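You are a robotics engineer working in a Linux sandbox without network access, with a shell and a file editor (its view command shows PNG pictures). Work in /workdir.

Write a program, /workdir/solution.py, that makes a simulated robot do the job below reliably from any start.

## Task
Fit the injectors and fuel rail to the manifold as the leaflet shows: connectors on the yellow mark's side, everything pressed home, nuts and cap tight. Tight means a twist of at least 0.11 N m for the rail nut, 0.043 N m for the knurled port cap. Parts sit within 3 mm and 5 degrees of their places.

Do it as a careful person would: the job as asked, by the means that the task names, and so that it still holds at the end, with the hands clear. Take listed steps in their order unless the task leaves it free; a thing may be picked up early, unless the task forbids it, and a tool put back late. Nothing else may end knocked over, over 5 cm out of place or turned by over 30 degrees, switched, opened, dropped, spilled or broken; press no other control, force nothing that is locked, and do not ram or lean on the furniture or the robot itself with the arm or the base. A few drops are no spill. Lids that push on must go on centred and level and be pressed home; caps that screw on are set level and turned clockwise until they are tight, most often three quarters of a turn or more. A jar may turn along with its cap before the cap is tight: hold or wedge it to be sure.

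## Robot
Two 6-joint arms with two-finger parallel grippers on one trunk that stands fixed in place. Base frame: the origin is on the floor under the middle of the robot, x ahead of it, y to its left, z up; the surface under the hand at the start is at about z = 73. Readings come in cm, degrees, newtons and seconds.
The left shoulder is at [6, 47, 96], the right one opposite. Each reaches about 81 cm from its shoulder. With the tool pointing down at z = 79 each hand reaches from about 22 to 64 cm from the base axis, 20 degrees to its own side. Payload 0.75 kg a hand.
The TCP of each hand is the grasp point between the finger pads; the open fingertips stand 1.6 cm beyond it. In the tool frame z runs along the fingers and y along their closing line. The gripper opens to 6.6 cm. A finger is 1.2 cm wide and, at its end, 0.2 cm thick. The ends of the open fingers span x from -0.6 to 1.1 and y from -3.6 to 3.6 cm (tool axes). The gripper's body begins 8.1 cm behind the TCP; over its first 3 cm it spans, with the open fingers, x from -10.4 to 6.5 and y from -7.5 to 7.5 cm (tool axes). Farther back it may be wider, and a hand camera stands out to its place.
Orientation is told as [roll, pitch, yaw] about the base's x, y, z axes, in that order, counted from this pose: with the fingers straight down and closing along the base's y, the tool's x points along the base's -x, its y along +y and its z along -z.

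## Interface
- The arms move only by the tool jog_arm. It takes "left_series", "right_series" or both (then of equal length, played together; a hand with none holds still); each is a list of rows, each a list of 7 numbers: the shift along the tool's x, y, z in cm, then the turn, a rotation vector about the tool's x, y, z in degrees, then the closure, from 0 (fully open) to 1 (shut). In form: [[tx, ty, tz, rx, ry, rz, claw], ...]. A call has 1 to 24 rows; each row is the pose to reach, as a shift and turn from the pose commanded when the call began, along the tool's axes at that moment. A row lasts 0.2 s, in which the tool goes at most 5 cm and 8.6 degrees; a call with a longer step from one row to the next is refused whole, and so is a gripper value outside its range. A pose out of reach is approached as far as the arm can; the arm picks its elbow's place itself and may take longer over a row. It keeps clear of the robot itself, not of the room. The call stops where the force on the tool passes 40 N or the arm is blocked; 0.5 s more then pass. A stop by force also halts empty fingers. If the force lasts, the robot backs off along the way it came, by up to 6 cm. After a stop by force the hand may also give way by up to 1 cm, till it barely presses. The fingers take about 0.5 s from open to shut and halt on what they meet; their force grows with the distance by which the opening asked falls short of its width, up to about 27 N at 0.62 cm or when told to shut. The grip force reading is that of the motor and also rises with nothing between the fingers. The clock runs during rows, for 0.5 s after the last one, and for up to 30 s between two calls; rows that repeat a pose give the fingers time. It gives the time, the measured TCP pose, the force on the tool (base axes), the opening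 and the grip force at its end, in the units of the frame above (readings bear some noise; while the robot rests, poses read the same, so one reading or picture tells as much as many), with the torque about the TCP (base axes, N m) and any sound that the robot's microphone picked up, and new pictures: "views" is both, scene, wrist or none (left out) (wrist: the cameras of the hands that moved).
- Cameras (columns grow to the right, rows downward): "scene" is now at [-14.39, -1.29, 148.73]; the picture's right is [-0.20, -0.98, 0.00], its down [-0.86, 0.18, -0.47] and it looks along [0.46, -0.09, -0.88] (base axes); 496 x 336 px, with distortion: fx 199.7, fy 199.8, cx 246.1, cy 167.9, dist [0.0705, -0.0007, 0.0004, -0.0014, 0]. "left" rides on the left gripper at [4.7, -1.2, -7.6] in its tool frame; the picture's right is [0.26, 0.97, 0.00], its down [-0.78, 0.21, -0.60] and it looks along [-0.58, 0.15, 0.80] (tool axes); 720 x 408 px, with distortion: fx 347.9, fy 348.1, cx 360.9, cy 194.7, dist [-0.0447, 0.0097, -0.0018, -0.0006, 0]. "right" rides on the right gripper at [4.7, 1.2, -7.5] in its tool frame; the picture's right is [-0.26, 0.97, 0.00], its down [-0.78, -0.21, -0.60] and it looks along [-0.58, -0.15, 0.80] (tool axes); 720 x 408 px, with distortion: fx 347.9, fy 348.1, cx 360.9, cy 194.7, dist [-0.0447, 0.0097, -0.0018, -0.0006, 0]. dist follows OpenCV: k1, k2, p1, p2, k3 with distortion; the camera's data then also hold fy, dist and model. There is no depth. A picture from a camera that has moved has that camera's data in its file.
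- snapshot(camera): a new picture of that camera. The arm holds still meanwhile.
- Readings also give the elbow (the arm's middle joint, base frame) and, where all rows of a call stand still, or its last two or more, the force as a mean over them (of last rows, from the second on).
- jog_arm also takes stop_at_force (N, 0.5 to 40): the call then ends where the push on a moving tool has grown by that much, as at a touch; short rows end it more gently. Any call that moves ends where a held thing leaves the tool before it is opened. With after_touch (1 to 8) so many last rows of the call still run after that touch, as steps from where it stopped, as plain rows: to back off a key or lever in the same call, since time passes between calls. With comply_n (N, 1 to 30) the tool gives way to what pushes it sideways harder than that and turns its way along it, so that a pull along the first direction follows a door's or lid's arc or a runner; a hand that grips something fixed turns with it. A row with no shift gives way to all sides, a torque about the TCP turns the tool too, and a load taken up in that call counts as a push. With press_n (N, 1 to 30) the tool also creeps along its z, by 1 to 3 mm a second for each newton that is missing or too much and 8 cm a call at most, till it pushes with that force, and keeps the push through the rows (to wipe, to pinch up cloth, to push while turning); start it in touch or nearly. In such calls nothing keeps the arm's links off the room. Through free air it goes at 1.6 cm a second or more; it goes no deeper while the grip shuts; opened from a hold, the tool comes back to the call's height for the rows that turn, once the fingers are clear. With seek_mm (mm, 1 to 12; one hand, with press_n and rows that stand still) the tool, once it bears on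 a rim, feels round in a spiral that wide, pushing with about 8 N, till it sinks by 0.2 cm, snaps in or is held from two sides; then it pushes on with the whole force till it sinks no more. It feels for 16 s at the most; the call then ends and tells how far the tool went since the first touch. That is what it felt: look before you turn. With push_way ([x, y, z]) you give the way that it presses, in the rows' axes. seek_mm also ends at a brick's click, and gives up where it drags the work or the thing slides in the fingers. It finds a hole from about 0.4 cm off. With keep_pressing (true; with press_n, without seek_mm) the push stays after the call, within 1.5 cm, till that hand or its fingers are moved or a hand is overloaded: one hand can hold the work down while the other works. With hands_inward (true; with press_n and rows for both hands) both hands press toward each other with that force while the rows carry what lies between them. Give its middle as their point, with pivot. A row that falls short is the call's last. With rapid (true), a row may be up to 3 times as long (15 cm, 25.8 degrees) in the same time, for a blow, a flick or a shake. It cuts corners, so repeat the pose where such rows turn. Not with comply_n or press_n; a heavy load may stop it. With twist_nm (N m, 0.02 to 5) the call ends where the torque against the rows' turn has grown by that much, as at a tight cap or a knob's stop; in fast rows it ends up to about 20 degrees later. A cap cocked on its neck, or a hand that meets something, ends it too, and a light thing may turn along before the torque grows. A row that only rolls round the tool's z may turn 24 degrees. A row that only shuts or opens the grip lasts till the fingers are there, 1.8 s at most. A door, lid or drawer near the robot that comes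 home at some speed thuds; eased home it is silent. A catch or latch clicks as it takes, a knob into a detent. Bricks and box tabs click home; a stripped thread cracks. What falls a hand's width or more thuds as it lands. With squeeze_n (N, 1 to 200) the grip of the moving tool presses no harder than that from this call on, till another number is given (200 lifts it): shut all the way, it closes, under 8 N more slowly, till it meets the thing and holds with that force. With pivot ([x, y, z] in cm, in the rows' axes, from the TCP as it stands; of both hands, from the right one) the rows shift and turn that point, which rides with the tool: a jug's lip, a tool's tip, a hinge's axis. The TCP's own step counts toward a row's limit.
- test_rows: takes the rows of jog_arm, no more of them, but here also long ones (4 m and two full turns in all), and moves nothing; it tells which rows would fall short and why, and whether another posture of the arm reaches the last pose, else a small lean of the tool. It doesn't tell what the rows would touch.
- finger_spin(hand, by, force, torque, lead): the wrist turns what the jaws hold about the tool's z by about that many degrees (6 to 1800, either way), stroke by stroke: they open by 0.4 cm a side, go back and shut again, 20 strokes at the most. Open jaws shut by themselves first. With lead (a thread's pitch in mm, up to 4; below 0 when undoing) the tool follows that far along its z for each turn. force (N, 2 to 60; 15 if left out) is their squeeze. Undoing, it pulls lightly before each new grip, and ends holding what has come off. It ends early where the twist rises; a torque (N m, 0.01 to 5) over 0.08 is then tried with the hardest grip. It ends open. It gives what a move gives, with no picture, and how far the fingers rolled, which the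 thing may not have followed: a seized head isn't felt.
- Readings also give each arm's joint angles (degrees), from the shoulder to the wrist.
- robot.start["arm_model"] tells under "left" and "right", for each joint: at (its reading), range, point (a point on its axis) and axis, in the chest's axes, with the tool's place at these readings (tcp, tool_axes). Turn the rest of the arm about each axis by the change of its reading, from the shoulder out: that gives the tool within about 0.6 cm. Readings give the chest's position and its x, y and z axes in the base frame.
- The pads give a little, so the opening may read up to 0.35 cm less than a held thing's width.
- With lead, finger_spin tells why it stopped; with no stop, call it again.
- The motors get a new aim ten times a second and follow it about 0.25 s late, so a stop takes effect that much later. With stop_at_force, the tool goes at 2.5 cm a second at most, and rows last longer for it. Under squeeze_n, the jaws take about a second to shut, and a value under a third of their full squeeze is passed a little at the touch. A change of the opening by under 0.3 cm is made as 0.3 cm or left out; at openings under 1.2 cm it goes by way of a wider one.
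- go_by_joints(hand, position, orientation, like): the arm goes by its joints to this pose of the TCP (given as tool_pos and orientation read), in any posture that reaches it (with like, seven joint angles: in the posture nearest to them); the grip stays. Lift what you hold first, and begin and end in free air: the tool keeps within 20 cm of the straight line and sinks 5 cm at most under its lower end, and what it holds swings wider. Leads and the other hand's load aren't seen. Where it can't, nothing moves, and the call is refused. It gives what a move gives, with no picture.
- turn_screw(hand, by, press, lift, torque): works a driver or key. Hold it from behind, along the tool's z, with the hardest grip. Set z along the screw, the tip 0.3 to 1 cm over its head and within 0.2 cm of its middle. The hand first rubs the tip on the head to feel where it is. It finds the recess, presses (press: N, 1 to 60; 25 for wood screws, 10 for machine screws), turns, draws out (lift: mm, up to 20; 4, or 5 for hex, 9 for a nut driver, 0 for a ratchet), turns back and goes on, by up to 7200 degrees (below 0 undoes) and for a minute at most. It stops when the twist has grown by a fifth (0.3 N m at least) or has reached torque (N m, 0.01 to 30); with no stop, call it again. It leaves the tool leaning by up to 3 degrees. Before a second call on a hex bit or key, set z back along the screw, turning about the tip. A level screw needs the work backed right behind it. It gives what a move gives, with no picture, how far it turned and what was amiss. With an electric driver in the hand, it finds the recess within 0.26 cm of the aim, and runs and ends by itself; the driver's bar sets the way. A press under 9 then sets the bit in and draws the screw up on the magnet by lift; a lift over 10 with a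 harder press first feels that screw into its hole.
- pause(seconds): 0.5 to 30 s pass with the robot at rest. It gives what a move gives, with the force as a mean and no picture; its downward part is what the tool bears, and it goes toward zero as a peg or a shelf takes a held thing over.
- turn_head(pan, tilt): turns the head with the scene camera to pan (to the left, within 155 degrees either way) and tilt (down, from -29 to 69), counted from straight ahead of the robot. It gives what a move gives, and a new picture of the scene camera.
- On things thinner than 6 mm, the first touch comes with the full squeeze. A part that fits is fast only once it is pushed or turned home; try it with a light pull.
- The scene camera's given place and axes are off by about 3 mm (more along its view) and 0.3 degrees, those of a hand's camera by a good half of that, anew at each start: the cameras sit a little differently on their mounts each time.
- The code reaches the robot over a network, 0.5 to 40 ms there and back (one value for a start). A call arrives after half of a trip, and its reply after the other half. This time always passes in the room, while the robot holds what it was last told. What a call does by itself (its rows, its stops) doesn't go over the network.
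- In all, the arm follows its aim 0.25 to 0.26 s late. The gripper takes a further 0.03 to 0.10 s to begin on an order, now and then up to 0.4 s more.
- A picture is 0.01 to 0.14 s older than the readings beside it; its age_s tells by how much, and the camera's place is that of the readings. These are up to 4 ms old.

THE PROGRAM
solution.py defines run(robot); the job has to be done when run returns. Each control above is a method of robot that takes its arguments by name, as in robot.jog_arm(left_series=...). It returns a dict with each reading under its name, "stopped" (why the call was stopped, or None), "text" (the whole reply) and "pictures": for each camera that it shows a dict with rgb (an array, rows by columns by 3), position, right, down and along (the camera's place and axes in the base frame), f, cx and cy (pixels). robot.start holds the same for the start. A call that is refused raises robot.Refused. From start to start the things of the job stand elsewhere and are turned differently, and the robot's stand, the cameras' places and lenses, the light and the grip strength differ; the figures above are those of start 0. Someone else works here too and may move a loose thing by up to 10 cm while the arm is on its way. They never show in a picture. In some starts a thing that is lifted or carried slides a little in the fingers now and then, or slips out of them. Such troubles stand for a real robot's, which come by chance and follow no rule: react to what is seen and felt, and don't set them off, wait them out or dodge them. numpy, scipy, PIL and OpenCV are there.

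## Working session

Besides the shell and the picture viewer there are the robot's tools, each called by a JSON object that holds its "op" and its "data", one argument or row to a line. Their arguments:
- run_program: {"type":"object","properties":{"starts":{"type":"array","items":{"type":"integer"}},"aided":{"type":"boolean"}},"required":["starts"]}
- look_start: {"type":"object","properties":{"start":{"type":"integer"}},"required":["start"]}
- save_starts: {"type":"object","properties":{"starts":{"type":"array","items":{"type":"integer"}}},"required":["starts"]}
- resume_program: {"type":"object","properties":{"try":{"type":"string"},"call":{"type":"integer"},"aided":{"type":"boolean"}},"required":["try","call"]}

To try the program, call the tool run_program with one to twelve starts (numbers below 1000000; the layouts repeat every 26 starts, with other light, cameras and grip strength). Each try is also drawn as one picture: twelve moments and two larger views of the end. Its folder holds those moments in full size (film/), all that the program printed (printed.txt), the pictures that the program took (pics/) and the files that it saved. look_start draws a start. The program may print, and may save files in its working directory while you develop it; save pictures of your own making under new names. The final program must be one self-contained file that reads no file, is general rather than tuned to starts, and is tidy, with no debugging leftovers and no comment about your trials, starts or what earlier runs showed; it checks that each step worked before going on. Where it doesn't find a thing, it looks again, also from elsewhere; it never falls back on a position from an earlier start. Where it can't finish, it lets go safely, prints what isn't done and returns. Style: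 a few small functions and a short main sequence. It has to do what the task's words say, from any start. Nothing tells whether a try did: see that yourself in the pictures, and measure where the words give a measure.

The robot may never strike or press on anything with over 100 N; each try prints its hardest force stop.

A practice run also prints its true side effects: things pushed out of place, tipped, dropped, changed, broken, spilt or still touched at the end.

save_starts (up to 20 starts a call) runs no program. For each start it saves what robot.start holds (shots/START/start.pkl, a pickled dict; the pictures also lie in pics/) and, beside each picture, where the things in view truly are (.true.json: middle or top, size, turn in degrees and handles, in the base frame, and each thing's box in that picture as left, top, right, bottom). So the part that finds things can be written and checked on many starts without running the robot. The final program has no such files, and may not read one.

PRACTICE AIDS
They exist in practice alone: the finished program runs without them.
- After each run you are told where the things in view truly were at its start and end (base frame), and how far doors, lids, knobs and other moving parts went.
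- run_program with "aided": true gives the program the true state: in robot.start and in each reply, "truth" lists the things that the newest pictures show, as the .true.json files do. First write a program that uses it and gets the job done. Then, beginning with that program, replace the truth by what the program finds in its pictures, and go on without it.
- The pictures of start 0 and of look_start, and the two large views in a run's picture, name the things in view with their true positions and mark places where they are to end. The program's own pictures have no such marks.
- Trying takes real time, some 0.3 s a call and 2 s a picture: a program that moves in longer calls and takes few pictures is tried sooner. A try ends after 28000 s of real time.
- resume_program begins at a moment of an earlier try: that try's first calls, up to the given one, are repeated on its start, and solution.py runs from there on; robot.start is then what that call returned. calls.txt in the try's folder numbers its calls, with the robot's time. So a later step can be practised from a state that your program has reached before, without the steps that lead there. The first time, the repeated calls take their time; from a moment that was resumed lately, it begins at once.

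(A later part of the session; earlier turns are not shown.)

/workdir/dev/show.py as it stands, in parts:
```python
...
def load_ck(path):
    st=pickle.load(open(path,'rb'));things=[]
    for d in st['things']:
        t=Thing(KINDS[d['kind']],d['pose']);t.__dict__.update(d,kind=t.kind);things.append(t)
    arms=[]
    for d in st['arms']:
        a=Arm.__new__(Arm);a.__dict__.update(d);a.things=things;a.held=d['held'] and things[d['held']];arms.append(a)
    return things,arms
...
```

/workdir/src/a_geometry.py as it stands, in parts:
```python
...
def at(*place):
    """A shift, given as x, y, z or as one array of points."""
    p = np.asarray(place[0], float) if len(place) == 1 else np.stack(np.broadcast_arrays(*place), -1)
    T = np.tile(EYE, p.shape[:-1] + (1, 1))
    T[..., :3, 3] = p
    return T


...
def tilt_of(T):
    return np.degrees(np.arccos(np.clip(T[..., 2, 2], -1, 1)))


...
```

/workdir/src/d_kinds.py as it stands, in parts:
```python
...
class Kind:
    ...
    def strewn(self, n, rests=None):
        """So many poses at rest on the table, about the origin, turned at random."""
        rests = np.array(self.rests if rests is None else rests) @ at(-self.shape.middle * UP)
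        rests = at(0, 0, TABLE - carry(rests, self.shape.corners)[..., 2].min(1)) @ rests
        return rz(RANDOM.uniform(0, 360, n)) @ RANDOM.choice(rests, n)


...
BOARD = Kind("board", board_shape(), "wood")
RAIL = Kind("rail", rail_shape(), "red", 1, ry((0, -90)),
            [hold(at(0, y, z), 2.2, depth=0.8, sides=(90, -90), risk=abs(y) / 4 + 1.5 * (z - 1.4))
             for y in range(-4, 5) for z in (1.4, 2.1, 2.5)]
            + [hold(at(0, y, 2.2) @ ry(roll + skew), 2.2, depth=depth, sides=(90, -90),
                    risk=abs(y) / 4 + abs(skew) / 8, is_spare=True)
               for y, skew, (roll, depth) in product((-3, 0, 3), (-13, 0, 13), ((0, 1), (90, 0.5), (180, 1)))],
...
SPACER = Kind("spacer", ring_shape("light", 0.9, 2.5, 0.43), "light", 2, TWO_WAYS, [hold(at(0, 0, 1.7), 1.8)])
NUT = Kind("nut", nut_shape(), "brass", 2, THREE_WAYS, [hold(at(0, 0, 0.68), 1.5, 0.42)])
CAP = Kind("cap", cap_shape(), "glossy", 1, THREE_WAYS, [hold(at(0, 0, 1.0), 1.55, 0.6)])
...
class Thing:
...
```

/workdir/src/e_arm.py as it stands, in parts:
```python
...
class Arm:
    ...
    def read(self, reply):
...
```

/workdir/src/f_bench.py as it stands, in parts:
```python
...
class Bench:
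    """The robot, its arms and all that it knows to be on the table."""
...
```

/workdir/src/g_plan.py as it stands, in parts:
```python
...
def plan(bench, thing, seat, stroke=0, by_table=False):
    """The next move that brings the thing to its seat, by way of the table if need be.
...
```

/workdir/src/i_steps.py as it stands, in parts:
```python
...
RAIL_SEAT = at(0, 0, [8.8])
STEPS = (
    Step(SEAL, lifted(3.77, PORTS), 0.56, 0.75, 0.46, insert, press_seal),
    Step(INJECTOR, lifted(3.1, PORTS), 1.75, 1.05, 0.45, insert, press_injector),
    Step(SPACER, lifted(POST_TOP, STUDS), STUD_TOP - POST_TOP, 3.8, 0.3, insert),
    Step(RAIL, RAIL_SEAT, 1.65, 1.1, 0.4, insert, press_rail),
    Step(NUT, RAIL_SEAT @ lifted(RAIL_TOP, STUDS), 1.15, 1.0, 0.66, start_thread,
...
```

```bash
cd /workdir; cut -c1-230 runs/046_start18/notes.txt | grep -v settle | head -120
```

```text
[138] CHECKPOINT before nut cpu 1
[146] inspect cap [0.67] [61.22 -4.51 73.01] 0.05 | true [60.2, -4.3] z [73.0, 74.5] tilt 0 yaw -179 mine-true [ 1.  -0.2 -0.1]
[146] plan drag 270.0 12.0 3.08
[146] fingertip -0.37 [ 34.06  67.88  41.81  24.31  39.96 -14.28]
[150] hover 0.55 0.44 [-0.11  0.03 -0.08] [ 0.11  0.04 -0.  ]
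[153] hover 0.74 0.39 [ 0.02  0.05 -0.04] [ 0.18 -0.02 -0.  ]
[163] drag [-0.15 -0.    0.1 ] [19.5 12.9 -4.1] 
[166] drag [-0.04 -1.01  0.11] [16.2 12.4 -3.7] 
[169] drag [-0.04 -2.62  0.13] [15.6 10.9  0.7] 
[172] drag [-0.09 -3.67  0.2 ] [10.8  9.3  2.8] 
[175] drag [ 0.55 -6.31 -0.91] [18.8 11.3 -2.9] 
[178] drag [ 0.48 -7.5  -0.83] [20.  11.7 -3.2] 
[181] drag [ 0.35 -8.53 -0.7 ] [20.5 11.2 -4.3] 
[184] drag [-0.25 -9.42 -1.33] [16.7  9.1 -5.6] 
[187] drag [ -0.7  -10.48  -1.32] [16.   9.3 -5.4] | true [60.6, -8.5] z [72.9, 74.7] tilt 90 yaw -165 mine-true [ 0.5  4.1 -0.2]
[190] drag [  0.13 -12.68  -1.35] [15.8  7.6 -8.4] | true [60.6, -8.5] z [72.9, 74.7] tilt 90 yaw -165 mine-true [ 0.5  4.1 -0.2]
[191] TROUBLE there is no way to get hold of the cap
[191] CHECKPOINT trouble cpu 3
[200] inspect cap [ 0.  0. -0.] [59.75 -4.21 74.1 ] 81.24 | true [60.6, -8.5] z [72.9, 74.7] tilt 90 yaw -165 mine-true [ 0.5  4.1 -0.2]
[209] find cap missing 0 [0.37]
[215] inspect cap [0.29 0.3  0.31] [61.47 -7.81 73.65] 89.97 | true [60.6, -8.5] z [72.9, 74.7] tilt 90 yaw -165 mine-true [ 1.  -0.  -0.2]
[215] plan drag 270.0 8.0 14.05
[215] fingertip 0.59 [30.61 68.   39.02 20.71 49.95  2.35]
[219] hover 0.73 0.44 [-0.03 -0.11  0.04] [-0.74 -0.15  0.46]
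[222] hover 0.71 0.57 [ 0.    0.03 -0.04] [-0.86 -0.18  0.25]
[231] drag [0.2  0.05 0.09] [15.1 10.3 -3.5] | true [60.8, -8.4] z [72.9, 74.7] tilt 90 yaw -165 mine-true [ 0.8 -0.2 -0.1]
[234] drag [-0.46 -0.15  0.04] [20.6 14.5 -1.1] | true [60.4, -8.5] z [72.8, 74.8] tilt 90 yaw -165 mine-true [ 1.2 -0.1 -0.1]
[237] drag [-0.68 -0.31  0.01] [15.8 14.8 -1.8] | true [60.4, -8.7] z [72.7, 74.9] tilt 92 yaw -165 mine-true [ 1.2  0.1 -0.1]
[240] drag [ 0.93 -4.64 -0.87] [13.2  6.6 -0.8] | true [60.5, -8.4] z [72.8, 74.9] tilt 90 yaw -166 mine-true [ 1.1 -0.2 -0.1]
[243] drag [ 0.09 -4.24 -1.48] [17.5  9.7 -7.9] | true [60.5, -8.4] z [72.8, 74.9] tilt 90 yaw -166 mine-true [ 1.1 -0.2 -0.1]
[246] drag [-0.26 -4.8  -1.5 ] [23.  11.8 -7.5] | true [60.5, -8.4] z [72.8, 74.9] tilt 90 yaw -166 mine-true [ 1.1 -0.2 -0.1]
[249] drag [-0.08 -5.85 -1.38] [23.1 11.6 -9.1] | true [60.5, -8.4] z [72.8, 74.9] tilt 90 yaw -166 mine-true [ 1.1 -0.2 -0.1]
[252] drag [ 0.05 -6.46 -1.12] [21.7  9.6 -9.3] | true [60.5, -8.4] z [72.8, 74.9] tilt 90 yaw -166 mine-true [ 1.1 -0.2 -0.1]
[255] drag [-0.05 -7.18 -1.02] [23.  10.2 -8.8] | true [60.5, -8.4] z [72.8, 74.9] tilt 90 yaw -166 mine-true [ 1.1 -0.2 -0.1]
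[258] drag [-0.03 -8.02 -0.83] [22.1  9.9 -8.5] | true [60.5, -8.4] z [72.8, 74.9] tilt 90 yaw -166 mine-true [ 1.1 -0.2 -0.1]
[259] TROUBLE there is no way to get hold of the cap
[259] CHECKPOINT trouble cpu 9
[265] inspect cap [0.36] [61.26 -7.75 73.72] 89.94 | true [60.5, -8.4] z [72.8, 74.9] tilt 90 yaw -166 mine-true [ 0.9 -0.  -0.1]
[265] plan drag 270.0 8.0 13.15
[265] fingertip 0.53 [30.66 67.98 38.83 20.8  50.61  2.3 ]
[268] hover 0.76 0.45 [-0.02 -0.09  0.02] [-0.82 -0.2  -0.55]
[271] hover 0.72 0.61 [ 0.05  0.06 -0.09] [-0.6  -0.15 -0.78]
[278] drag [0.18 0.05 0.06] [22.4 14.3 -3.3] | true [60.5, -8.4] z [72.8, 74.8] tilt 90 yaw -166 mine-true [ 0.9 -0.1 -0.1]
[281] drag [-0.35 -0.11  0.06] [19.9 15.6 -2.5] | true [60.3, -8.5] z [72.7, 74.9] tilt 90 yaw -165 mine-true [ 1.1  0.  -0.1]
[284] drag [-0.46 -0.85  0.14] [17.6 12.8  1.7] | true [60.8, -9.9] z [73.0, 74.5] tilt 180 yaw 163 mine-true [ 0.6  1.4 -0.1]
[287] drag [ 0.12 -3.53 -1.47] [23.9 13.2 -6.2] | true [60.8, -9.9] z [73.0, 74.5] tilt 180 yaw 163 mine-true [ 0.6  1.4 -0.1]
[290] drag [-0.04 -4.27 -1.47] [23.6 12.2 -8.1] | true [60.8, -9.9] z [73.0, 74.5] tilt 180 yaw 163 mine-true [ 0.6  1.4 -0.1]
[293] drag [ 0.15 -5.42 -1.48] [24.  12.3 -9.6] | true [60.8, -9.9] z [73.0, 74.5] tilt 180 yaw 163 mine-true [ 0.6  1.4 -0.1]
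[296] drag [ 0.07 -5.87 -1.25] [23.8 11.2 -9.2] | true [60.8, -9.9] z [73.0, 74.5] tilt 180 yaw 163 mine-true [ 0.6  1.4 -0.1]
[299] drag [ 0.04 -6.54 -0.96] [22.3 11.6 -9.1] | true [60.8, -9.9] z [73.0, 74.5] tilt 180 yaw 163 mine-true [ 0.6  1.4 -0.1]
[302] drag [ 0.05 -7.27 -0.82] [22.3 11.2 -8.7] | true [60.8, -9.9] z [73.0, 74.5] tilt 180 yaw 163 mine-true [ 0.6  1.4 -0.1]
[305] drag [-0.08 -8.02 -0.82] [10.6  4.8 -8.2] | true [60.8, -9.9] z [73.0, 74.5] tilt 180 yaw 163 mine-true [ 0.6  1.4 -0.1]
[306] TROUBLE there is no way to get hold of the cap
[306] CHECKPOINT trouble cpu 11
[312] inspect cap [0.51] [ 61.74 -10.05  74.34] 179.93 | true [60.8, -9.9] z [73.0, 74.5] tilt 180 yaw 163 mine-true [ 0.9 -0.1 -0.2]
[312] plan drag 270.0 4.0 11.66
[312] fingertip 0.81 [28.21 67.97 39.53 25.29 52.45 -2.46]
[315] hover 0.77 0.7 [ 0.02 -0.02 -0.03] [0.66 0.02 0.  ]
[318] hover 0.74 0.69 [ 0.   -0.01  0.03] [ 0.75 -0.13 -0.  ]
[326] drag [ 0.18  0.17 -0.12] [ 3.9  2.6 -1.9] | true [60.8, -9.8] z [72.9, 74.8] tilt 169 yaw 163 mine-true [ 1.  -0.3 -0.3]
[329] drag [-0.03 -0.09 -0.1 ] [22.7 12.  -3.7] | true [60.7, -9.9] z [73.0, 74.5] tilt 179 yaw 164 mine-true [ 1.1 -0.2 -0.2]
[331] ~^^^^^^^
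  File "solution.py", line 2026, in run
    for name in assemble(bench):
                ~~~~~~~~^^^^^^^
  File "solution.py", line 2007, in assemble
    persist(bench, clear_the_way, step, bench.manifold.pose @ step.seats[0])
    ~~~~~~~^^^^^^^^^^^^^^^^^^^^^^^^^^^^^^^^^^^^^^^^^^^^^^^^^^^^^^^^^^^^^^^^^
  File "solution.py", line 2129, in persist
    return _persist(b, act, step, seat)
  File "solution.py", line 1996, in persist
    action(bench, step, seat)
    ~~~~~~^^^^^^^^^^^^^^^^^^^
  File "solution.py", line 2127, in act
    action(b, step, seat)
    ~~~~~~^^^^^^^^^^^^^^^
  File "solution.py", line 1985, in clear_the_way
    move = take(bench, thing, seat, by_table=True)
  File "solution.py", line 1616, in take
    drag(bench, thing)
    ~~~~^^^^^^^^^^^^^^
  File "solution.py", line 1594, in drag
    note("drag", (arm.pose - thing.pose @ move.grip)[:3, 3], arm.force, peek(arm, thing))
                                                                        ~~~~^^^^^^^^^^^^
  File "solution.py", line 2065, in peek
    arm.snap(); return tell(thing)
    ~~~~~~~~^^
  File "solution.py", line 2091, in snap
    v = _snap(self)
  File "solution.py", line 1160, in snap
    self.read(self.robot.pause(seconds=0.5))
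              ~~~~~~~~~~~~~~~~^^^^^^^^^^^^^
  File "solution.py", line 2054, in call
    if CALLS[0] > STATE.get('limit', 2600): raise SystemError('call limit')
                                            ^^^^^^^^^^^^^^^^^^^^^^^^^^^^^^^
SystemError: call limit

[331] cpu 13.18
```

View /workdir/runs/046_start18/film.png

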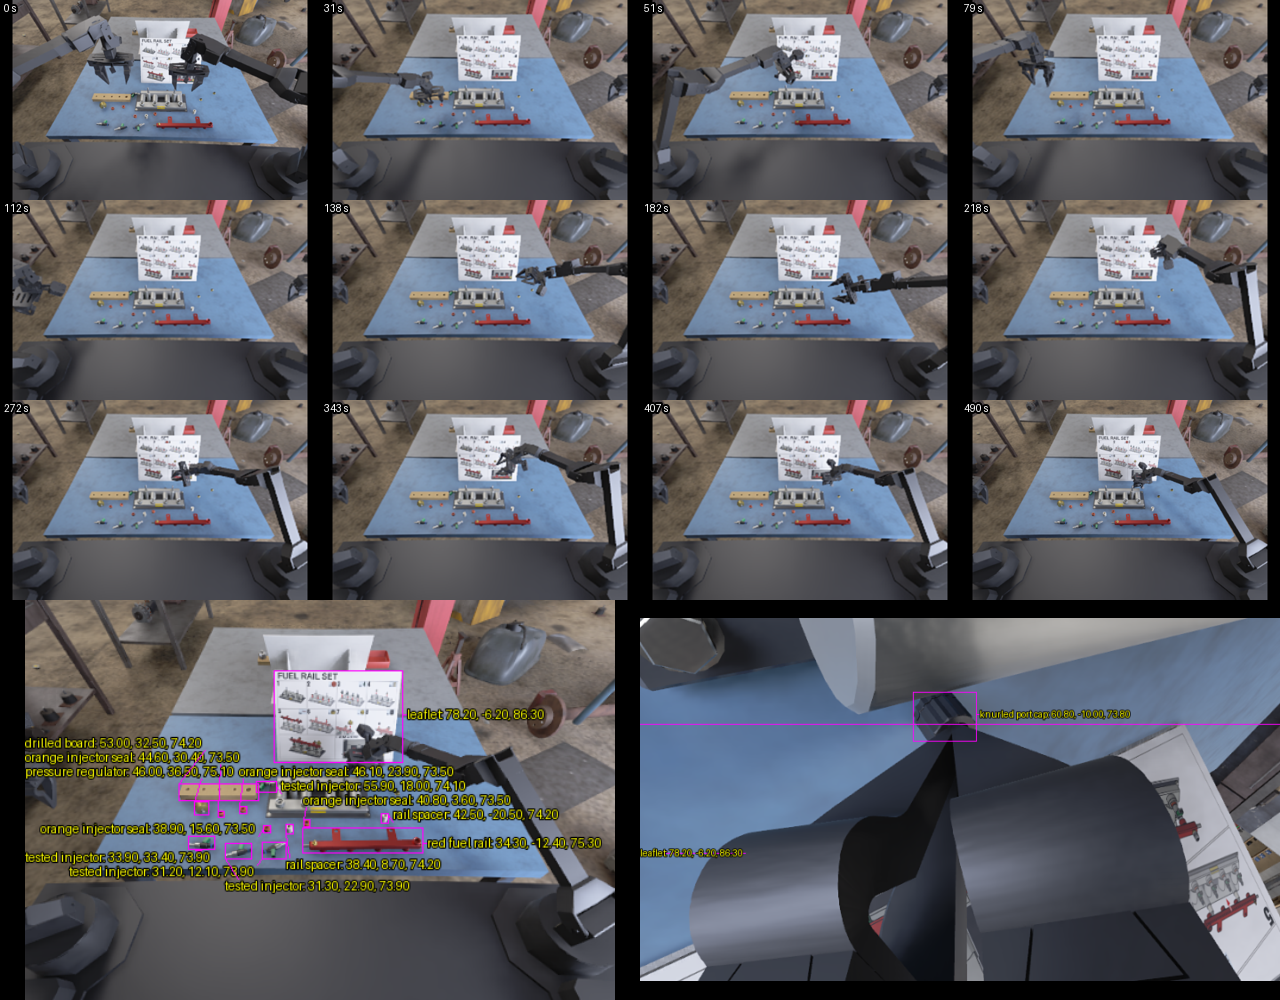

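```bash
cd /workdir; cat src/d_kinds.py; cat dev/t114.py
```

```text
# ---------------------------------------------------------------- the kinds of things, and where they are

PAD_X, TIP_Z = 0.37, 1.65       # middle of the fingertips' edge, in the tool frame
SLACK = 1.0     # how much wider than a thing the fingers open


def hold(frame, width, below=9, depth=0.45, sides=(0,), risk=0, is_spare=False):
    """The grips that pinch a thing squarely across the z axis of a frame.

    The fingertips reach past the frame's origin by at most depth, and along its axis by at most below.
    Spare grips only serve to move the thing on the table.
    """
    pitch, roll, side = grid(np.arange(0, 151, 7.5), (0, 180), sides)
    sin, cos = np.sin(np.radians(pitch)), np.cos(np.radians(pitch))
    deep = np.clip((below - 0.5 * sin) / np.maximum(cos, 0.1), 0.2, depth)
    grips = np.recarray(len(pitch), [("pose", float, (4, 4)), ("width", float), ("risk", float), ("is_spare", bool)])
    grips.pose = frame @ rz(side) @ ry(-pitch) @ DOWN @ rz(roll) @ at(-PAD_X, 0, deep - TIP_Z)
    grips.width, grips.risk, grips.is_spare = width, risk, is_spare
    return grips


@dataclass(eq=False)
class Kind:
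    name: str
    shape: Shape
    colour: str                 # the colour by which it is spotted
    count: int = 1
    rests: tuple = (EYE,)       # the ways it can lie on the table; it is put down in one of the first two
    holds: tuple = ()
    squeeze: float = 200
    is_round: bool = True

    @cached_property
    def size(self):
        return apart(*self.shape.bounds)

    @cached_property
    def patch(self):
        """Points on the part of the surface that has the telling colour."""
        points, _, colours = self.shape.skin
        return points[colours == list(COLOURS).index(self.colour)]

    @cached_property
    def grips(self):
        return self.keeping_clear(self.holds)

    def keeping_clear(self, holds):
        """Those grips of the holds in which the open hand keeps clear of the thing itself."""
        grips = np.concatenate(holds).view(np.recarray)
        gaps = np.zeros(len(grips))
        for width in set(grips.width):
            alike, (points, radii) = grips.width == width, hand_balls(width + SLACK)
            gaps[alike] = (self.shape.distance(carry(grips.pose[alike], points)) - radii).min(1)
        return grips[gaps > -0.12]

    def strewn(self, n, rests=None):
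        """So many poses at rest on the table, about the origin, turned at random."""
        rests = np.array(self.rests if rests is None else rests) @ at(-self.shape.middle * UP)
        rests = at(0, 0, TABLE - carry(rests, self.shape.corners)[..., 2].min(1)) @ rests
        return rz(RANDOM.uniform(0, 360, n)) @ RANDOM.choice(rests, n)


TWO_WAYS, THREE_WAYS = (EYE, rx(90)), (EYE, rx(90), rx(180))
MANIFOLD = Kind("manifold", manifold_shape(), "yellow")
LEAFLET = Kind("leaflet", leaflet_shape(), "white")
BOARD = Kind("board", board_shape(), "wood")
RAIL = Kind("rail", rail_shape(), "red", 1, ry((0, -90)),
            [hold(at(0, y, z), 2.2, depth=0.8, sides=(90, -90), risk=abs(y) / 4 + 1.5 * (z - 1.4))
             for y in range(-4, 5) for z in (1.4, 2.1, 2.5)]
            + [hold(at(0, y, 2.2) @ ry(roll + skew), 2.2, depth=depth, sides=(90, -90),
                    risk=abs(y) / 4 + abs(skew) / 8, is_spare=True)
               for y, skew, (roll, depth) in product((-3, 0, 3), (-13, 0, 13), ((0, 1), (90, 0.5), (180, 1)))],
            is_round=False)
BRACKETS = [hold(stud @ at(x, 0, 3.05), 2.4, depth=depth, sides=(180,))
            for stud in STUDS for x, depth in ((0, 0.9), (-0.5, 0.4))]
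REGULATOR = Kind("regulator", regulator_shape(), "brass", 1, rx((78, 107, 90, 45, 135, 0)),
                 [hold(at(0, 0, 2.4), 4.15, depth=0.9)])
INJECTOR = Kind("injector", injector_shape(), "green", 4, (*rx((90, -90) * 2) @ rz((0, 0, -40, 40)), ry(-62), EYE),
                [hold(at(0, 0, 6.3), 1.25, sides=range(0, 360, 15)),
                 hold(at(0, 0, 2.45), 1.65, depth=0.35, sides=np.r_[75:106:15, 255:286:15], is_spare=True),
                 hold(at(0, 0, 0.8), 0.85, depth=0.3, sides=np.r_[60:121:15, 240:301:15], is_spare=True),
                 hold(at(-1.88, 0, 4.6) @ ry(110), 1.1, depth=0.35, sides=(90, -90), is_spare=True)],
                is_round=False)
SEAL = Kind("seal", ring_shape("orange", 0.925, 1.1, 0.49), "orange", 4, TWO_WAYS,
            [hold(at(0, 0, 0.85), 1.85, 0.38)], squeeze=4)
SPACER = Kind("spacer", ring_shape("light", 0.9, 2.5, 0.43), "light", 2, TWO_WAYS, [hold(at(0, 0, 1.7), 1.8)])
NUT = Kind("nut", nut_shape(), "brass", 2, THREE_WAYS, [hold(at(0, 0, 0.68), 1.5, 0.42)])
CAP = Kind("cap", cap_shape(), "glossy", 1, THREE_WAYS, [hold(at(0, 0, 1.0), 1.55, 0.6)])
LOOSE = (RAIL, BOARD, REGULATOR, INJECTOR, SEAL, SPACER, NUT, CAP)


@dataclass(eq=False)
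class Thing:
    kind: Kind
    pose: np.ndarray
    fitted: bool = False
    setbacks: int = 0

    @property
    def shape(self):
        return self.kind.shape

    @property
    def middle(self):
        return carry(self.pose, self.shape.middle)


def base_plate():
    s = Shape(10)
    s.box("dark", (-30, -70, TABLE), (18, 70, 83.2))
    s.box("dark", (-30, -70, TABLE), (12, 70, 104))
    return Thing(Kind("base", s, "dark"), EYE, True)


def clearance(things, points, radii, cap=3.0, floor=TABLE):
    """The least gap, up to cap, between the table or the things and each set of balls."""
    if len(points) > 500:
        return np.concatenate([clearance(things, half, radii, cap, floor) for half in np.array_split(points, 2)])
    gaps = np.minimum(points[..., 2] - floor, cap + radii)
    columns = np.moveaxis(points, -1, 0).copy()
    low, high = columns - (cap + radii), columns + (cap + radii)
    for thing in things:
        corners = carry(thing.pose, thing.shape.corners)[..., None, None]
        near = ((high > corners.min(0)) & (low < corners.max(0))).all(0)
        if near.any():
            gaps[near] = np.minimum(gaps[near], thing.shape.distance(carry(inv(thing.pose), points[near])))
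    return (gaps - radii).min(-1)


def share_of(colour, views, masks, points):
    """For each set of points, the share of their sightings that has this colour."""
    total = count = 0
    for view, mask in zip(views, masks):
        v, u, seen = view.cells(view.project(points))
        weights = seen * mask[v, u] / apart(points, view.eye) * 40
        total += (weights * cv2.dilate(view.shows(colour), np.ones((5, 5)))[v, u]).mean(-1)
        count += weights.mean(-1)
    return total / (count + 0.5)


def spots(kind, views, things):
    """Places where the pictures agree on a new patch of the kind's colour, the surest first."""
    telling = kind in (INJECTOR, SEAL, RAIL)
    known = [t for t in things if not telling or t.kind in (kind, LEAFLET)]
    masks = [np.all([view.free] + [view.without(t.shape.hulls, t.pose) for t in known], 0) for view in views]
    heights = TABLE + np.arange(0.5, 16 if kind is RAIL else 9 if telling else 4, 0.35)
    places, area = [], len(kind.patch) * kind.shape.step ** 2 / 4
    for view, mask in zip(views, masks):
        _, _, stats, middles = cv2.connectedComponentsWithStats(view.shows(kind.colour) * mask)
        rays = np.stack([view.on_level(middles, z) for z in heights], 1)
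        size = stats[:, cv2.CC_STAT_AREA] * (apart(rays[:, 0], view.eye) / view.focus[0]) ** 2 / area
        places.append(rays[(size > 0.12) & (size < 3) & (np.abs(rays[:, 0, :2] - (52, 0)) < (33, 70)).all(1)])
    places = np.concatenate(places)
    sure = share_of(kind.colour, views, masks, places[:, :, None]) - 0.01 * (heights - TABLE)
    places, sure = places[np.arange(len(places)), sure.argmax(1)], sure.max(1)
    ring = carry(rz(np.arange(0, 360, 30)), (min(kind.size, 6), 0, 0))
    sure *= np.minimum(2 * share_of("table", views, masks, places[:, None] * (1, 1, 0) + TABLE * UP + ring) + 0.4 * telling, 1)
    while len(places) and sure.max() > 0.25:
        near = apart(places, places[sure.argmax()]) < 0.4 * kind.size + 0.6
        yield np.average(places[near], 0, np.maximum(sure[near], 0) ** 4)
        places, sure = places[~near], sure[~near]


def best_views(views, place, size, things):
    """The few pictures that show most of what is at this place."""
    around = place + RANDOM.uniform((-1, -1, 0), (1, 1, 0.3), (40, 3)) * size / 3
    worth = np.array([(v.sees(around) & ~hidden(around, v.eye, things)).mean() ** 3 / (apart(v.eye, place) + 15)
                      for v in views])
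    return [views[k] for k in np.argsort(-worth)[:4] if worth[k] > 0.2 * worth.max()]


def best_of_groups(views, shape, groups, count):
    """The pose whose edges match best in each of the best groups of like poses."""
    scores = np.array([sum(edge_scores(view, shape, poses) for view in views[:2]) for poses in groups])
    return [groups[k, scores[k].argmax()] for k in np.argsort(-scores.max(1))[:count]]


def resting_fits(kind, views, place, things):
    """For each way of resting with the telling patch near this place, the poses whose edges match best."""
    heights, steps = np.arange(0, 6, 0.25), np.linspace(-0.1, 0.1, 9) * kind.size
    column = place * (1, 1, 0) + np.outer(TABLE + heights + 0.1, UP)
    ground = heights[np.argmax(clearance(things, column[:, None], np.zeros(1)) > 0)]
    shifts = at(place * (1, 1, 0) + grid(steps, steps, {0, ground}).T)
    for rest in kind.rests:
        yaws = np.arange(0, 360, 360 if kind.is_round and abs(rest[2, 2]) > 0.99 else 70 / kind.size)
        T = kind.strewn(1, [rest])
        groups = shifts @ rz(yaws)[:, None] @ at(-carry(T, kind.patch.mean(0)) * (1, 1, 0)) @ T
        yield from best_of_groups(views, kind.shape, groups, 2)


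def look_alikes(kind, views, T):
    """Poses that are easily mistaken for this one."""
    if kind is RAIL:
        roll, flip = grid(range(0, 360, 30), (0, 180))
        shifts = at(grid((0, -0.3, 0.3), np.fft.fftfreq(56) * 14, (2.2, 1.9, 2.5)).T)
        return best_of_groups(views, kind.shape, T @ shifts @ (rz(flip) @ ry(roll) @ at(0, 0, -2.2))[:, None], 4)
    return T @ rz((-36, -24, -12, 12, 24, 36)) if kind is INJECTOR else []


def locate(kind, views, place, things):
    """The pose and the score of a thing of this kind whose telling patch is seen near the place."""
    views, n, spread = best_views(views, place, kind.size, things), 1000, 0.06 * kind.size + 0.1
    if not views:
        return EYE, -1.0
    doubts = np.array([(0.4, 0.4, 8, spread, spread, 0.1), (15, 15, 10, spread, spread, spread)])
    starts = []
    for leaning in (0,) if kind is BOARD else (0, 1):
        poses = kind.strewn(n)
        aside = place - carry(poses, kind.patch.mean(0)) + RANDOM.normal(size=(n, 3)) * spread
        starts.append((search(views, kind.shape, at(aside * (1, 1, leaning)) @ poses, doubts[leaning])[0], leaning))
    if kind.size < 10:
        starts += [(T, 0) for T in resting_fits(kind, views, carry(starts[0][0], kind.patch.mean(0)), things)]

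    def refined(T, leaning):
        T, match = fit_edges(views, kind.shape, T, doubts[leaning] / 2, blockers=things, reaches=(6, 4, 3))
        usual = apart(T[2, :3], kind.rests[0][2, :3]) < 0.3 or kind.size > 5
        gaps = clearance(things, carry(T, [kind.shape.middle, *kind.shape.skin[0][:60]])[:, None], np.zeros(1))
        sunk = 0.4 * (kind is SEAL)     # it may lie crosswise in a port
        is_free = gaps[0] + sunk > 0.3 and np.mean(gaps + sunk < -0.4) < 0.15
        score = colour_scores(views, kind.shape, T[None], exact=True)[0]
        return T, score * match * (1 - 0.15 * leaning) * (1 if usual else 0.7) * is_free

    fits = sorted((refined(*start) for start in starts), key=score_of)[-3:]
    others = [refined(T, int(tilt_of(T) > 3)) for T in look_alikes(kind, views, fits[-1][0])]
    return max(fits + others + [refined(T, 1) for T, _ in fits], key=score_of)


def orient_cap(views, T, things):
    """The cap looks much the same however it lies: close pictures tell its axis by edges, its ends by the dark hole."""
    middle, doubt = CAP.shape.middle, (0.2, 0.2, 4, 0.13, 0.13, 0.05)
    starts = at(carry(T, middle)) @ np.r_[[EYE], rz(range(0, 180, 20)) @ rx(90)] @ at(-middle)
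    T, _ = max((fit_edges(views, CAP.shape, start, doubt, blockers=things) for start in [T, *starts]), key=score_of)
    poses = np.array([T, T @ at(2 * middle) @ rx(180)])
    facing = -unit(carry(inv(poses), [view.eye for view in views])) @ UP
    end, k = np.unravel_index(facing.argmax(), facing.shape)
    v, u, _ = views[k].cells(views[k].project(carry(poses[end] @ SPINS, [(0.15, 0, 0), (0.6, 0, 0)])))
    inside, rim = np.median(views[k].rgb[v, u].sum(-1), 0)
    return poses[end if inside < (0.9 - 0.2 * facing.max()) * rim else 1 - end]


def find(kind, views, things, mistakes=()):
    """Add the missing things of this kind as far as the pictures show them, the doubtful ones last."""
    def missing():
        return kind.count - sum(t.kind is kind for t in things)

    def add(T, score, least):
        new = Thing(kind, T)
        if missing() and score > least and all(apart(t.middle, new.middle) > 1.3 for t in [*things, *mistakes]):
            things.append(new)

    fits = []
    for _ in range(2):
        for place in islice(spots(kind, views, things), missing() + 8) if missing() and views else ():
            if missing():
                fits.append(locate(kind, views, place, things))
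                add(*fits[-1], 0.3)
    for fit in sorted(fits, key=score_of, reverse=True):
        add(*fit, 0.11)
    note("find", kind.name, "missing", missing(), np.array([f[1] for f in fits])) if fits else 0


def find_upright(views, shape, xs, ys):
    """Search the table for a big thing that roughly faces the robot; gives its pose and score."""
    x, y, yaw = grid(xs, ys, np.arange(-24, 25, 12))
    poses = at(x, y, TABLE) @ rz(yaw)
    scores = np.concatenate([colour_scores(views, shape, part) for part in np.array_split(poses, 10)])
    return search(views, shape, poses[np.argsort(-scores)[:200]], np.array((0.01, 0.01, 5, 1.2, 1.2, 0.01)))


def find_manifold(views):
    """The manifold's pose, and how well its edges match there."""
    shape, doubt = with_table(manifold_shape(), -3.4, 16.4, 11), (0.01, 0.01, 3, 1, 1, 0.01)
    poses = [find_upright(views, shape, np.arange(x, x + 9, 2), np.arange(-45, 46, 2.5))[0] for x in (28, 38, 48, 58)]
    for _ in range(4):
        T, match = max((fit_edges(views, MANIFOLD.shape, T, doubt, reaches=(5, 3)) for T in poses), key=score_of)
        poses = [T, *twist(RANDOM.normal(size=(25, 6)) * doubt, carry(T, shape.middle)) @ T]
    return T, match


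def find_table(view):
    """The least and the greatest x and y of the table top."""
    _, labels, stats, _ = cv2.connectedComponentsWithStats(view.shows("table"))
    pixels = np.argwhere(labels == 1 + stats[1:, cv2.CC_STAT_AREA].argmax())[:, ::-1]
    return np.percentile(view.on_level(pixels, TABLE)[:, :2], (3, 97), 0)


def find_leaflet(views, manifold):
    """The pose of the leaflet, which stands somewhere behind the manifold."""
    x, y, _ = manifold.pose[:3, 3]
    foot = with_table(leaflet_shape(2.5), 0, 21, 3)
    return find_upright(views, foot, x + np.arange(14, 36, 1.5), y + np.arange(-30, 31, 3))[0]
exec(open('/workdir/dev/show.py').read().split("if __name__")[0])
things,arms=load_ck('runs/032_start18/ck_140.pkl');M=things[1].pose
B=Bench.__new__(Bench);B.things,B.arms,B.table=things,arms,np.maximum(M[:2,3]+np.array([(-21,-59),(45,59)]),(23,-99))
for _ in range(5):
    t=time.time();plan_drag(B,B.all(CAP)[0]);print(time.time()-t)
```

```bash
cd /workdir; grep -n "def nut_shape" -A 32 src/b_shapes.py; sed -n 1,40p dev/show.py; cat dev/hook_tumble.py
```

```text
209:def nut_shape():
210-    s = Shape(0.12, 0.43)
211-    s.cylinder("brass", 0.91, 0, 0.08)
212-    s.cylinder("brass", 0.76, 0.08, 0.92, rims=(1,))
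213-    s.cylinder("grey", 0.64, 0.92, 1.01, rims=(1,), flanks=False)
214-    for z in (0.05, 0.97):
215-        s.circle(at(0, 0, z), s.bore)
216-    return s
217-
218-
219-def cap_shape():
220-    s = Shape(0.12)
221-    s.cylinder("dark", 0.77, 0, 1.42)
222-    s.cylinder("glossy", 0.72, -0.02, 1.45, rims=(), flanks=False)
223-    return s
224-
225-
226-def board_shape():
227-    s = Shape(0.4)
228-    s.box("wood", (-2.6, -12.25, 0), (2.6, 12.25, 2.35))
229-    return s
230-
231-
232-def leaflet_shape(height=28.2):
233-    """The front of a tent card; its origin is under the middle of the front edge."""
234-    s = Shape(1.0)
235-    s.box("white", (0, -21, 0), (0.2, 21, height), ry(20))
236-    return s
237-
238-
239-def with_table(s, front, side, back):
240-    """The shape with a strip of the table before it and at either side."""
241-    s.box("table", (front - 3, -side, 0), (front, side, 0.01), edges=())
exec(open('/workdir/dev/lib.py').read())
def records(d):
    f=open(f'/workdir/runs/{d}/out.pkl','rb')
    while True:
        try: yield pickle.load(f)
        except Exception: return
def toview(k):
    v=View.__new__(View);v.__dict__.update(k);v.rgb=cv2.imdecode(k['rgb'],1)[...,::-1].copy();v.free=cv2.imdecode(k['free'],0);return v
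def kept(d,calls=None): return [toview(k) for t,k in records(d) if t=='view' and (calls is None or k['call'] in calls)]
def logs(d): return [k for t,k in records(d) if t=='log']
KINDS={k.name:k for k in LOOSE+(MANIFOLD,LEAFLET,base_plate().kind)}
def things_of(v): return [Thing(KINDS[n],T,f) for n,T,f in v.things]
def load_ck(path):
    st=pickle.load(open(path,'rb'));things=[]
    for d in st['things']:
        t=Thing(KINDS[d['kind']],d['pose']);t.__dict__.update(d,kind=t.kind);things.append(t)
    arms=[]
    for d in st['arms']:
        a=Arm.__new__(Arm);a.__dict__.update(d);a.things=things;a.held=d['held'] and things[d['held']];arms.append(a)
    return things,arms
if __name__=='__main__':
    want=[]
    for a in sys.argv[2:]:
        if a.isdigit(): want.append(int(a))
        elif a[0].isdigit(): x,y=a.split('-');want+=range(int(x),int(y)+1)
    full='full' in sys.argv
    ims=[]
    for v in kept(sys.argv[1],want):
            cx=400 if v.side=='left' else 320
            im=v.rgb
            if 'model' in sys.argv: im=draw(v,[(t.shape,t.pose) for t in things_of(v)[3:] if apart(t.middle,v.eye)<35],1)
            im=(im if full else cv2.resize(im[20:260,cx-140:cx+140],None,fx=1.15,fy=1.15,interpolation=cv2.INTER_CUBIC)).copy()
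            cv2.putText(im,str(v.call),(2,14),0,0.5,(255,255,0),1,cv2.LINE_AA);ims.append(im)
    n=2 if full else 5
    ims+=[0*ims[0]]*(-len(ims)%n if len(ims)>n else 0)
    cv2.imwrite('v/o.jpg',np.vstack([np.hstack(ims[i:i+n]) for i in range(0,len(ims),n)])[...,::-1],[1,88])
def assemble(b):
    b.survey()
    for n in range(34):
        kind = (CAP, NUT, CAP, NUT, CAP, SPACER, NUT, SEAL)[n % 8]
        try:
            thing = b.work = b.seek(kind, np.array([42, -30, 73]))
            stops = stopovers(b, thing, [turn(rotation_of(thing.pose))])
            stops = stops[np.argsort(apart(stops[:, :3, 3], thing.middle))[:20]]
            ends = lifted(2.2, at(stops[:, :3, 3]) @ rz(RANDOM.uniform(0, 360, len(stops))) @ rx(RANDOM.uniform(55, 85, len(stops))) @ turn(rotation_of(thing.pose)))
            grips = kind.grips
            take = efforts(b.arms, thing, thing.pose @ SPINS, grips)
            ends = (ends[:, None] @ SPINS[::2]).reshape(-1, 4, 4)
            put = efforts(b.arms, thing, ends, grips)
            k, a, g = cheapest(take.min(0) + put + RANDOM.uniform(0, 0.5, put.shape), 'none')
            move = Move(b.arms[a], grips.width[g], thing.pose @ SPINS[take[:, a, g].argmin()], grips.pose[g], ends[k])
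            pick_up(b, thing, move)
            move.arm.travel(move.target @ move.arm.grip)
            thing.pose = at(*thing.middle[:2], TABLE)
            move.arm.held = None; move.arm.fingers(5)
            b.seek(kind, thing.middle)
        except (Trouble, b.robot.Refused) as e:
            note('TROUBLE', e)
            with suppress(Trouble): free_hand(b)
    return []
STATE['limit'] = 1300
```

```bash
cd /workdir; cat dev/lib.py; cat > dev/t120.py <<'E'
exec(open('/workdir/dev/show.py').read().split("if __name__")[0])
things,arms=load_ck('runs/032_start18/ck_140.pkl');M=things[1].pose
B=Bench.__new__(Bench);B.things,B.arms,B.table=things,arms,np.maximum(M[:2,3]+np.array([(-21,-59),(45,59)]),(23,-99))
B.busy=arms[0]
things[:]=[t for t in things if t.fitted or t.kind in (BOARD,)]
things.append(Thing(RAIL,M@RAIL_SEAT[0],True))
for step in (STEPS[6],STEPS[4],STEPS[2],STEPS[0]):
  kind=step.kind
  if kind is SPACER: things.pop()
  for rest in kind.rests[1:]:
    for place in ((40,-25),(42,10),(61,-20)):
        th=Thing(kind,at(*place,0)@kind.strewn(1,[rest])[0]);things.append(th)
        print('==',kind.name,tilt_of(rest).round(),place)
        try:
            for n in range(6):
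                m=plan(B,th,M@step.seats[0],60 if kind in (CAP,NUT) else 0)
                if m.is_last: break
                th.pose=m.target;print('    ->',th.middle,tilt_of(th.pose).round())
        except Trouble as e: print(e)
        things.remove(th)
E
python3 dev/t120.py 2>&1 | cut -c1-170
```

```text
import glob,pickle,json,sys,time
sys.path.insert(0,'/workdir/v');from mont import mont
for _f in sorted(glob.glob('/workdir/src/[a-z]_*.py')): exec(compile(open(_f).read(),_f,'exec'))
np.set_printoptions(precision=2,suppress=True,linewidth=170)
def draw(view,items,scale=2):
    im=cv2.resize(view.rgb,None,fx=scale,fy=scale,interpolation=cv2.INTER_CUBIC)
    for shape,T in items:
        _,uv,n=view.outline(shape,T)
        for p,q in zip(uv,n):
            t=q[::-1]*[1,-1]*0.5
            cv2.line(im,tuple((((p-t)+.5)*scale*16-8).astype(int)),tuple((((p+t)+.5)*scale*16-8).astype(int)),(255,0,255) ,1,cv2.LINE_AA,4)
    return im
def crop(v,P,cm=4,size=240,items=()):
    P=np.array(P,float);u=v.project(P[None])[0];half=cm*v.focus[0]/apart(P,v.eye);scale=size/2/half
    M=np.array([[scale,0,size/2-scale*u[0]],[0,scale,size/2-scale*u[1]]])
    im=cv2.warpAffine(v.rgb,M,(size,size),flags=cv2.INTER_CUBIC)
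    for shape,T in items:
        _,uv,n=v.outline(shape,T)
        for p in uv:
            cv2.circle(im,tuple((16*(M@np.r_[p,1])).astype(int)),8,(255,0,255),-1,cv2.LINE_AA,4)
    return im
def oldviews():
    out=[]
    for d in pickle.load(open('/workdir/dev/views3.pkl','rb')):
        if d['width']<6.4: continue
        v=View.__new__(View);v.rgb=d['rgb'];v.free=d['free'];v.pose=d['T'];v.dist=d['dist'];K=d['K'];v.focus=np.array([K[0,0],K[1,1]]);v.centre=K[:2,2].copy();v.run=d['run'];v.i=d['i'];out.append(v)
    return out
def note(*a): print(*[round(float(x),2) if isinstance(x,(float,np.floating)) else x for x in a])
def unpack(ds):
    out=[]
    for d in ds:
        v=View.__new__(View);v.__dict__.update(d);out.append(v)
    return out
NAMES={'tested injector':'injector','orange injector seal':'seal','rail spacer':'spacer','rail nut':'nut','red fuel rail':'rail','pressure regulator':'regulator','drilled board':'board','knurled port cap':'cap','leaflet':'leaflet'}
def truth(s):
    out=[]
    for f in glob.glob(f'/workdir/shots/{s%26}/pics/*.true.json'):
        j=json.load(open(f))
        for t in (j if isinstance(j,list) else j['things']):
            if not any(o[0]==NAMES[t['name']] and apart(o[1],t['centre'])<0.1 for o in out): out.append((NAMES[t['name']],np.array(t['centre']),t.get('tilt',0)))
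    return out
def bbc(t):
    c=carry(t.pose,t.shape.corners);return (c.min(0)+c.max(0))/2
def loadrun(d):
    o=pickle.load(open(f'/workdir/runs/{d}/out.pkl','rb'))
    K={k.name:k for k in LOOSE+(MANIFOLD,LEAFLET)}
    things=[base_plate()]+[Thing(K[n],T,True) for n,T in o['things'][1:]]
    return o,unpack(o['left']['views'])+unpack(o['right']['views']),things
def fakearms(o,things):
    arms=[]
    for side in('left','right'):
        A=Arm.__new__(Arm);A.side=side;A.sign=1 if side=='left' else -1;A.shoulder=np.array([6,47*A.sign,96.]);A.things=things
        A.errors=o[side]['errors'];A.mount=o[side]['mount'];A.held=None;A.opening=WIDE;arms.append(A)
    return arms
STATE={}
== cap 90.0 (40, -25)
plan cap right relay cost 0.31 3.25 pitch 52.5 top False hold w1.55s0.0
    -> [31.25 -3.67 73.73] 0.0
plan cap left direct cost 0.0 0.25 pitch 22.5 top True hold w1.55s0.0
== cap 90.0 (42, 10)
plan cap left direct cost 0.78 1.26 pitch 45.0 top True hold w1.55s0.0
== cap 90.0 (61, -20)
plan cap right relay cost 2.74 3.25 pitch 52.5 top False hold w1.55s0.0
    -> [37.94  0.46 73.73] 0.0
plan cap left direct cost 0.0 0.25 pitch 22.5 top True hold w1.55s0.0
== cap 180.0 (40, -25)
plan cap right relay cost 3.49 8.95 pitch 128.9 top True hold w1.55s1.4
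    -> [ 37.86 -29.71  73.77] 90.0
plan cap right relay cost 0.31 3.25 pitch 52.5 top False hold w1.55s0.0
    -> [31.09 -1.1  73.73] 0.0
plan cap left direct cost 0.0 0.25 pitch 22.5 top True hold w1.55s0.0
== cap 180.0 (42, 10)
plan cap left relay cost 2.4 5.61 pitch 137.29 top False hold w1.55s0.1
    -> [41.82 29.93 73.77] 90.0
plan cap left direct cost 0.54 0.68 pitch 37.5 top True hold w1.55s0.0
== cap 180.0 (61, -20)
plan cap right relay cost 8.63 5.21 pitch 133.46 top True hold w1.55s0.0
    -> [37.25  4.73 73.77] 90.0
plan cap left direct cost 0.54 0.68 pitch 37.5 top True hold w1.55s0.0
== nut 90.0 (40, -25)
plan nut right relay cost 0.32 4.44 pitch 112.5 top True hold w1.50s0.0
    -> [ 42.37 -20.89  73.91] 90.0
plan nut right direct cost 0.02 1.42 pitch 37.5 top True hold w1.50s0.0
== nut 90.0 (42, 10)
plan nut right direct cost 1.31 1.42 pitch 37.5 top True hold w1.50s0.0
== nut 90.0 (61, -20)
plan nut right relay cost 0.27 4.42 pitch 82.5 top True hold w1.50s0.0
    -> [ 41.97 -26.81  73.91] 90.0
plan nut right direct cost 0.0 1.42 pitch 37.5 top True hold w1.50s0.0
== nut 180.0 (40, -25)
plan nut right relay cost 2.66 5.12 pitch 127.91 top True hold w1.50s0.3
    -> [ 39.6  -41.55  73.91] 90.0
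plan nut right direct cost 0.01 1.42 pitch 37.5 top True hold w1.50s0.0
== nut 180.0 (42, 10)
plan nut right relay cost 9.42 5.21 pitch 125.04 top True hold w1.50s0.2
    -> [ 54.99 -43.34  73.91] 90.0
plan nut right direct cost 0.0 1.42 pitch 37.5 top True hold w1.50s0.0
== nut 180.0 (61, -20)
plan nut right relay cost 9.11 4.55 pitch 127.5 top True hold w1.50s0.0
    -> [ 45.73 -24.04  73.91] 90.0
plan nut right direct cost 0.0 1.42 pitch 37.5 top True hold w1.50s0.0
== spacer 90.0 (40, -25)
plan spacer right direct cost 0.37 0.33 pitch 37.5 top True hold w1.80s0.0
== spacer 90.0 (42, 10)
plan spacer right direct cost 2.95 0.58 pitch 45.0 top True hold w1.80s0.0
== spacer 90.0 (61, -20)
plan spacer right direct cost 0.34 0.33 pitch 37.5 top True hold w1.80s0.0
== seal 90.0 (40, -25)
plan seal right direct cost 1.38 2.59 pitch 52.5 top True hold w1.85s0.0
== seal 90.0 (42, 10)
plan seal left relay cost 0.0 5.2 pitch 90.0 top False hold w1.85s0.0
    -> [38.73  9.75 73.93] 90.0
plan seal right direct cost 0.32 1.88 pitch 37.5 top True hold w1.85s0.0
== seal 90.0 (61, -20)
plan seal right relay cost 0.07 5.1 pitch 120.0 top True hold w1.85s0.0
    -> [ 37.28 -18.91  73.92] 90.0
plan seal right direct cost 0.2 1.88 pitch 37.5 top True hold w1.85s0.0
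```

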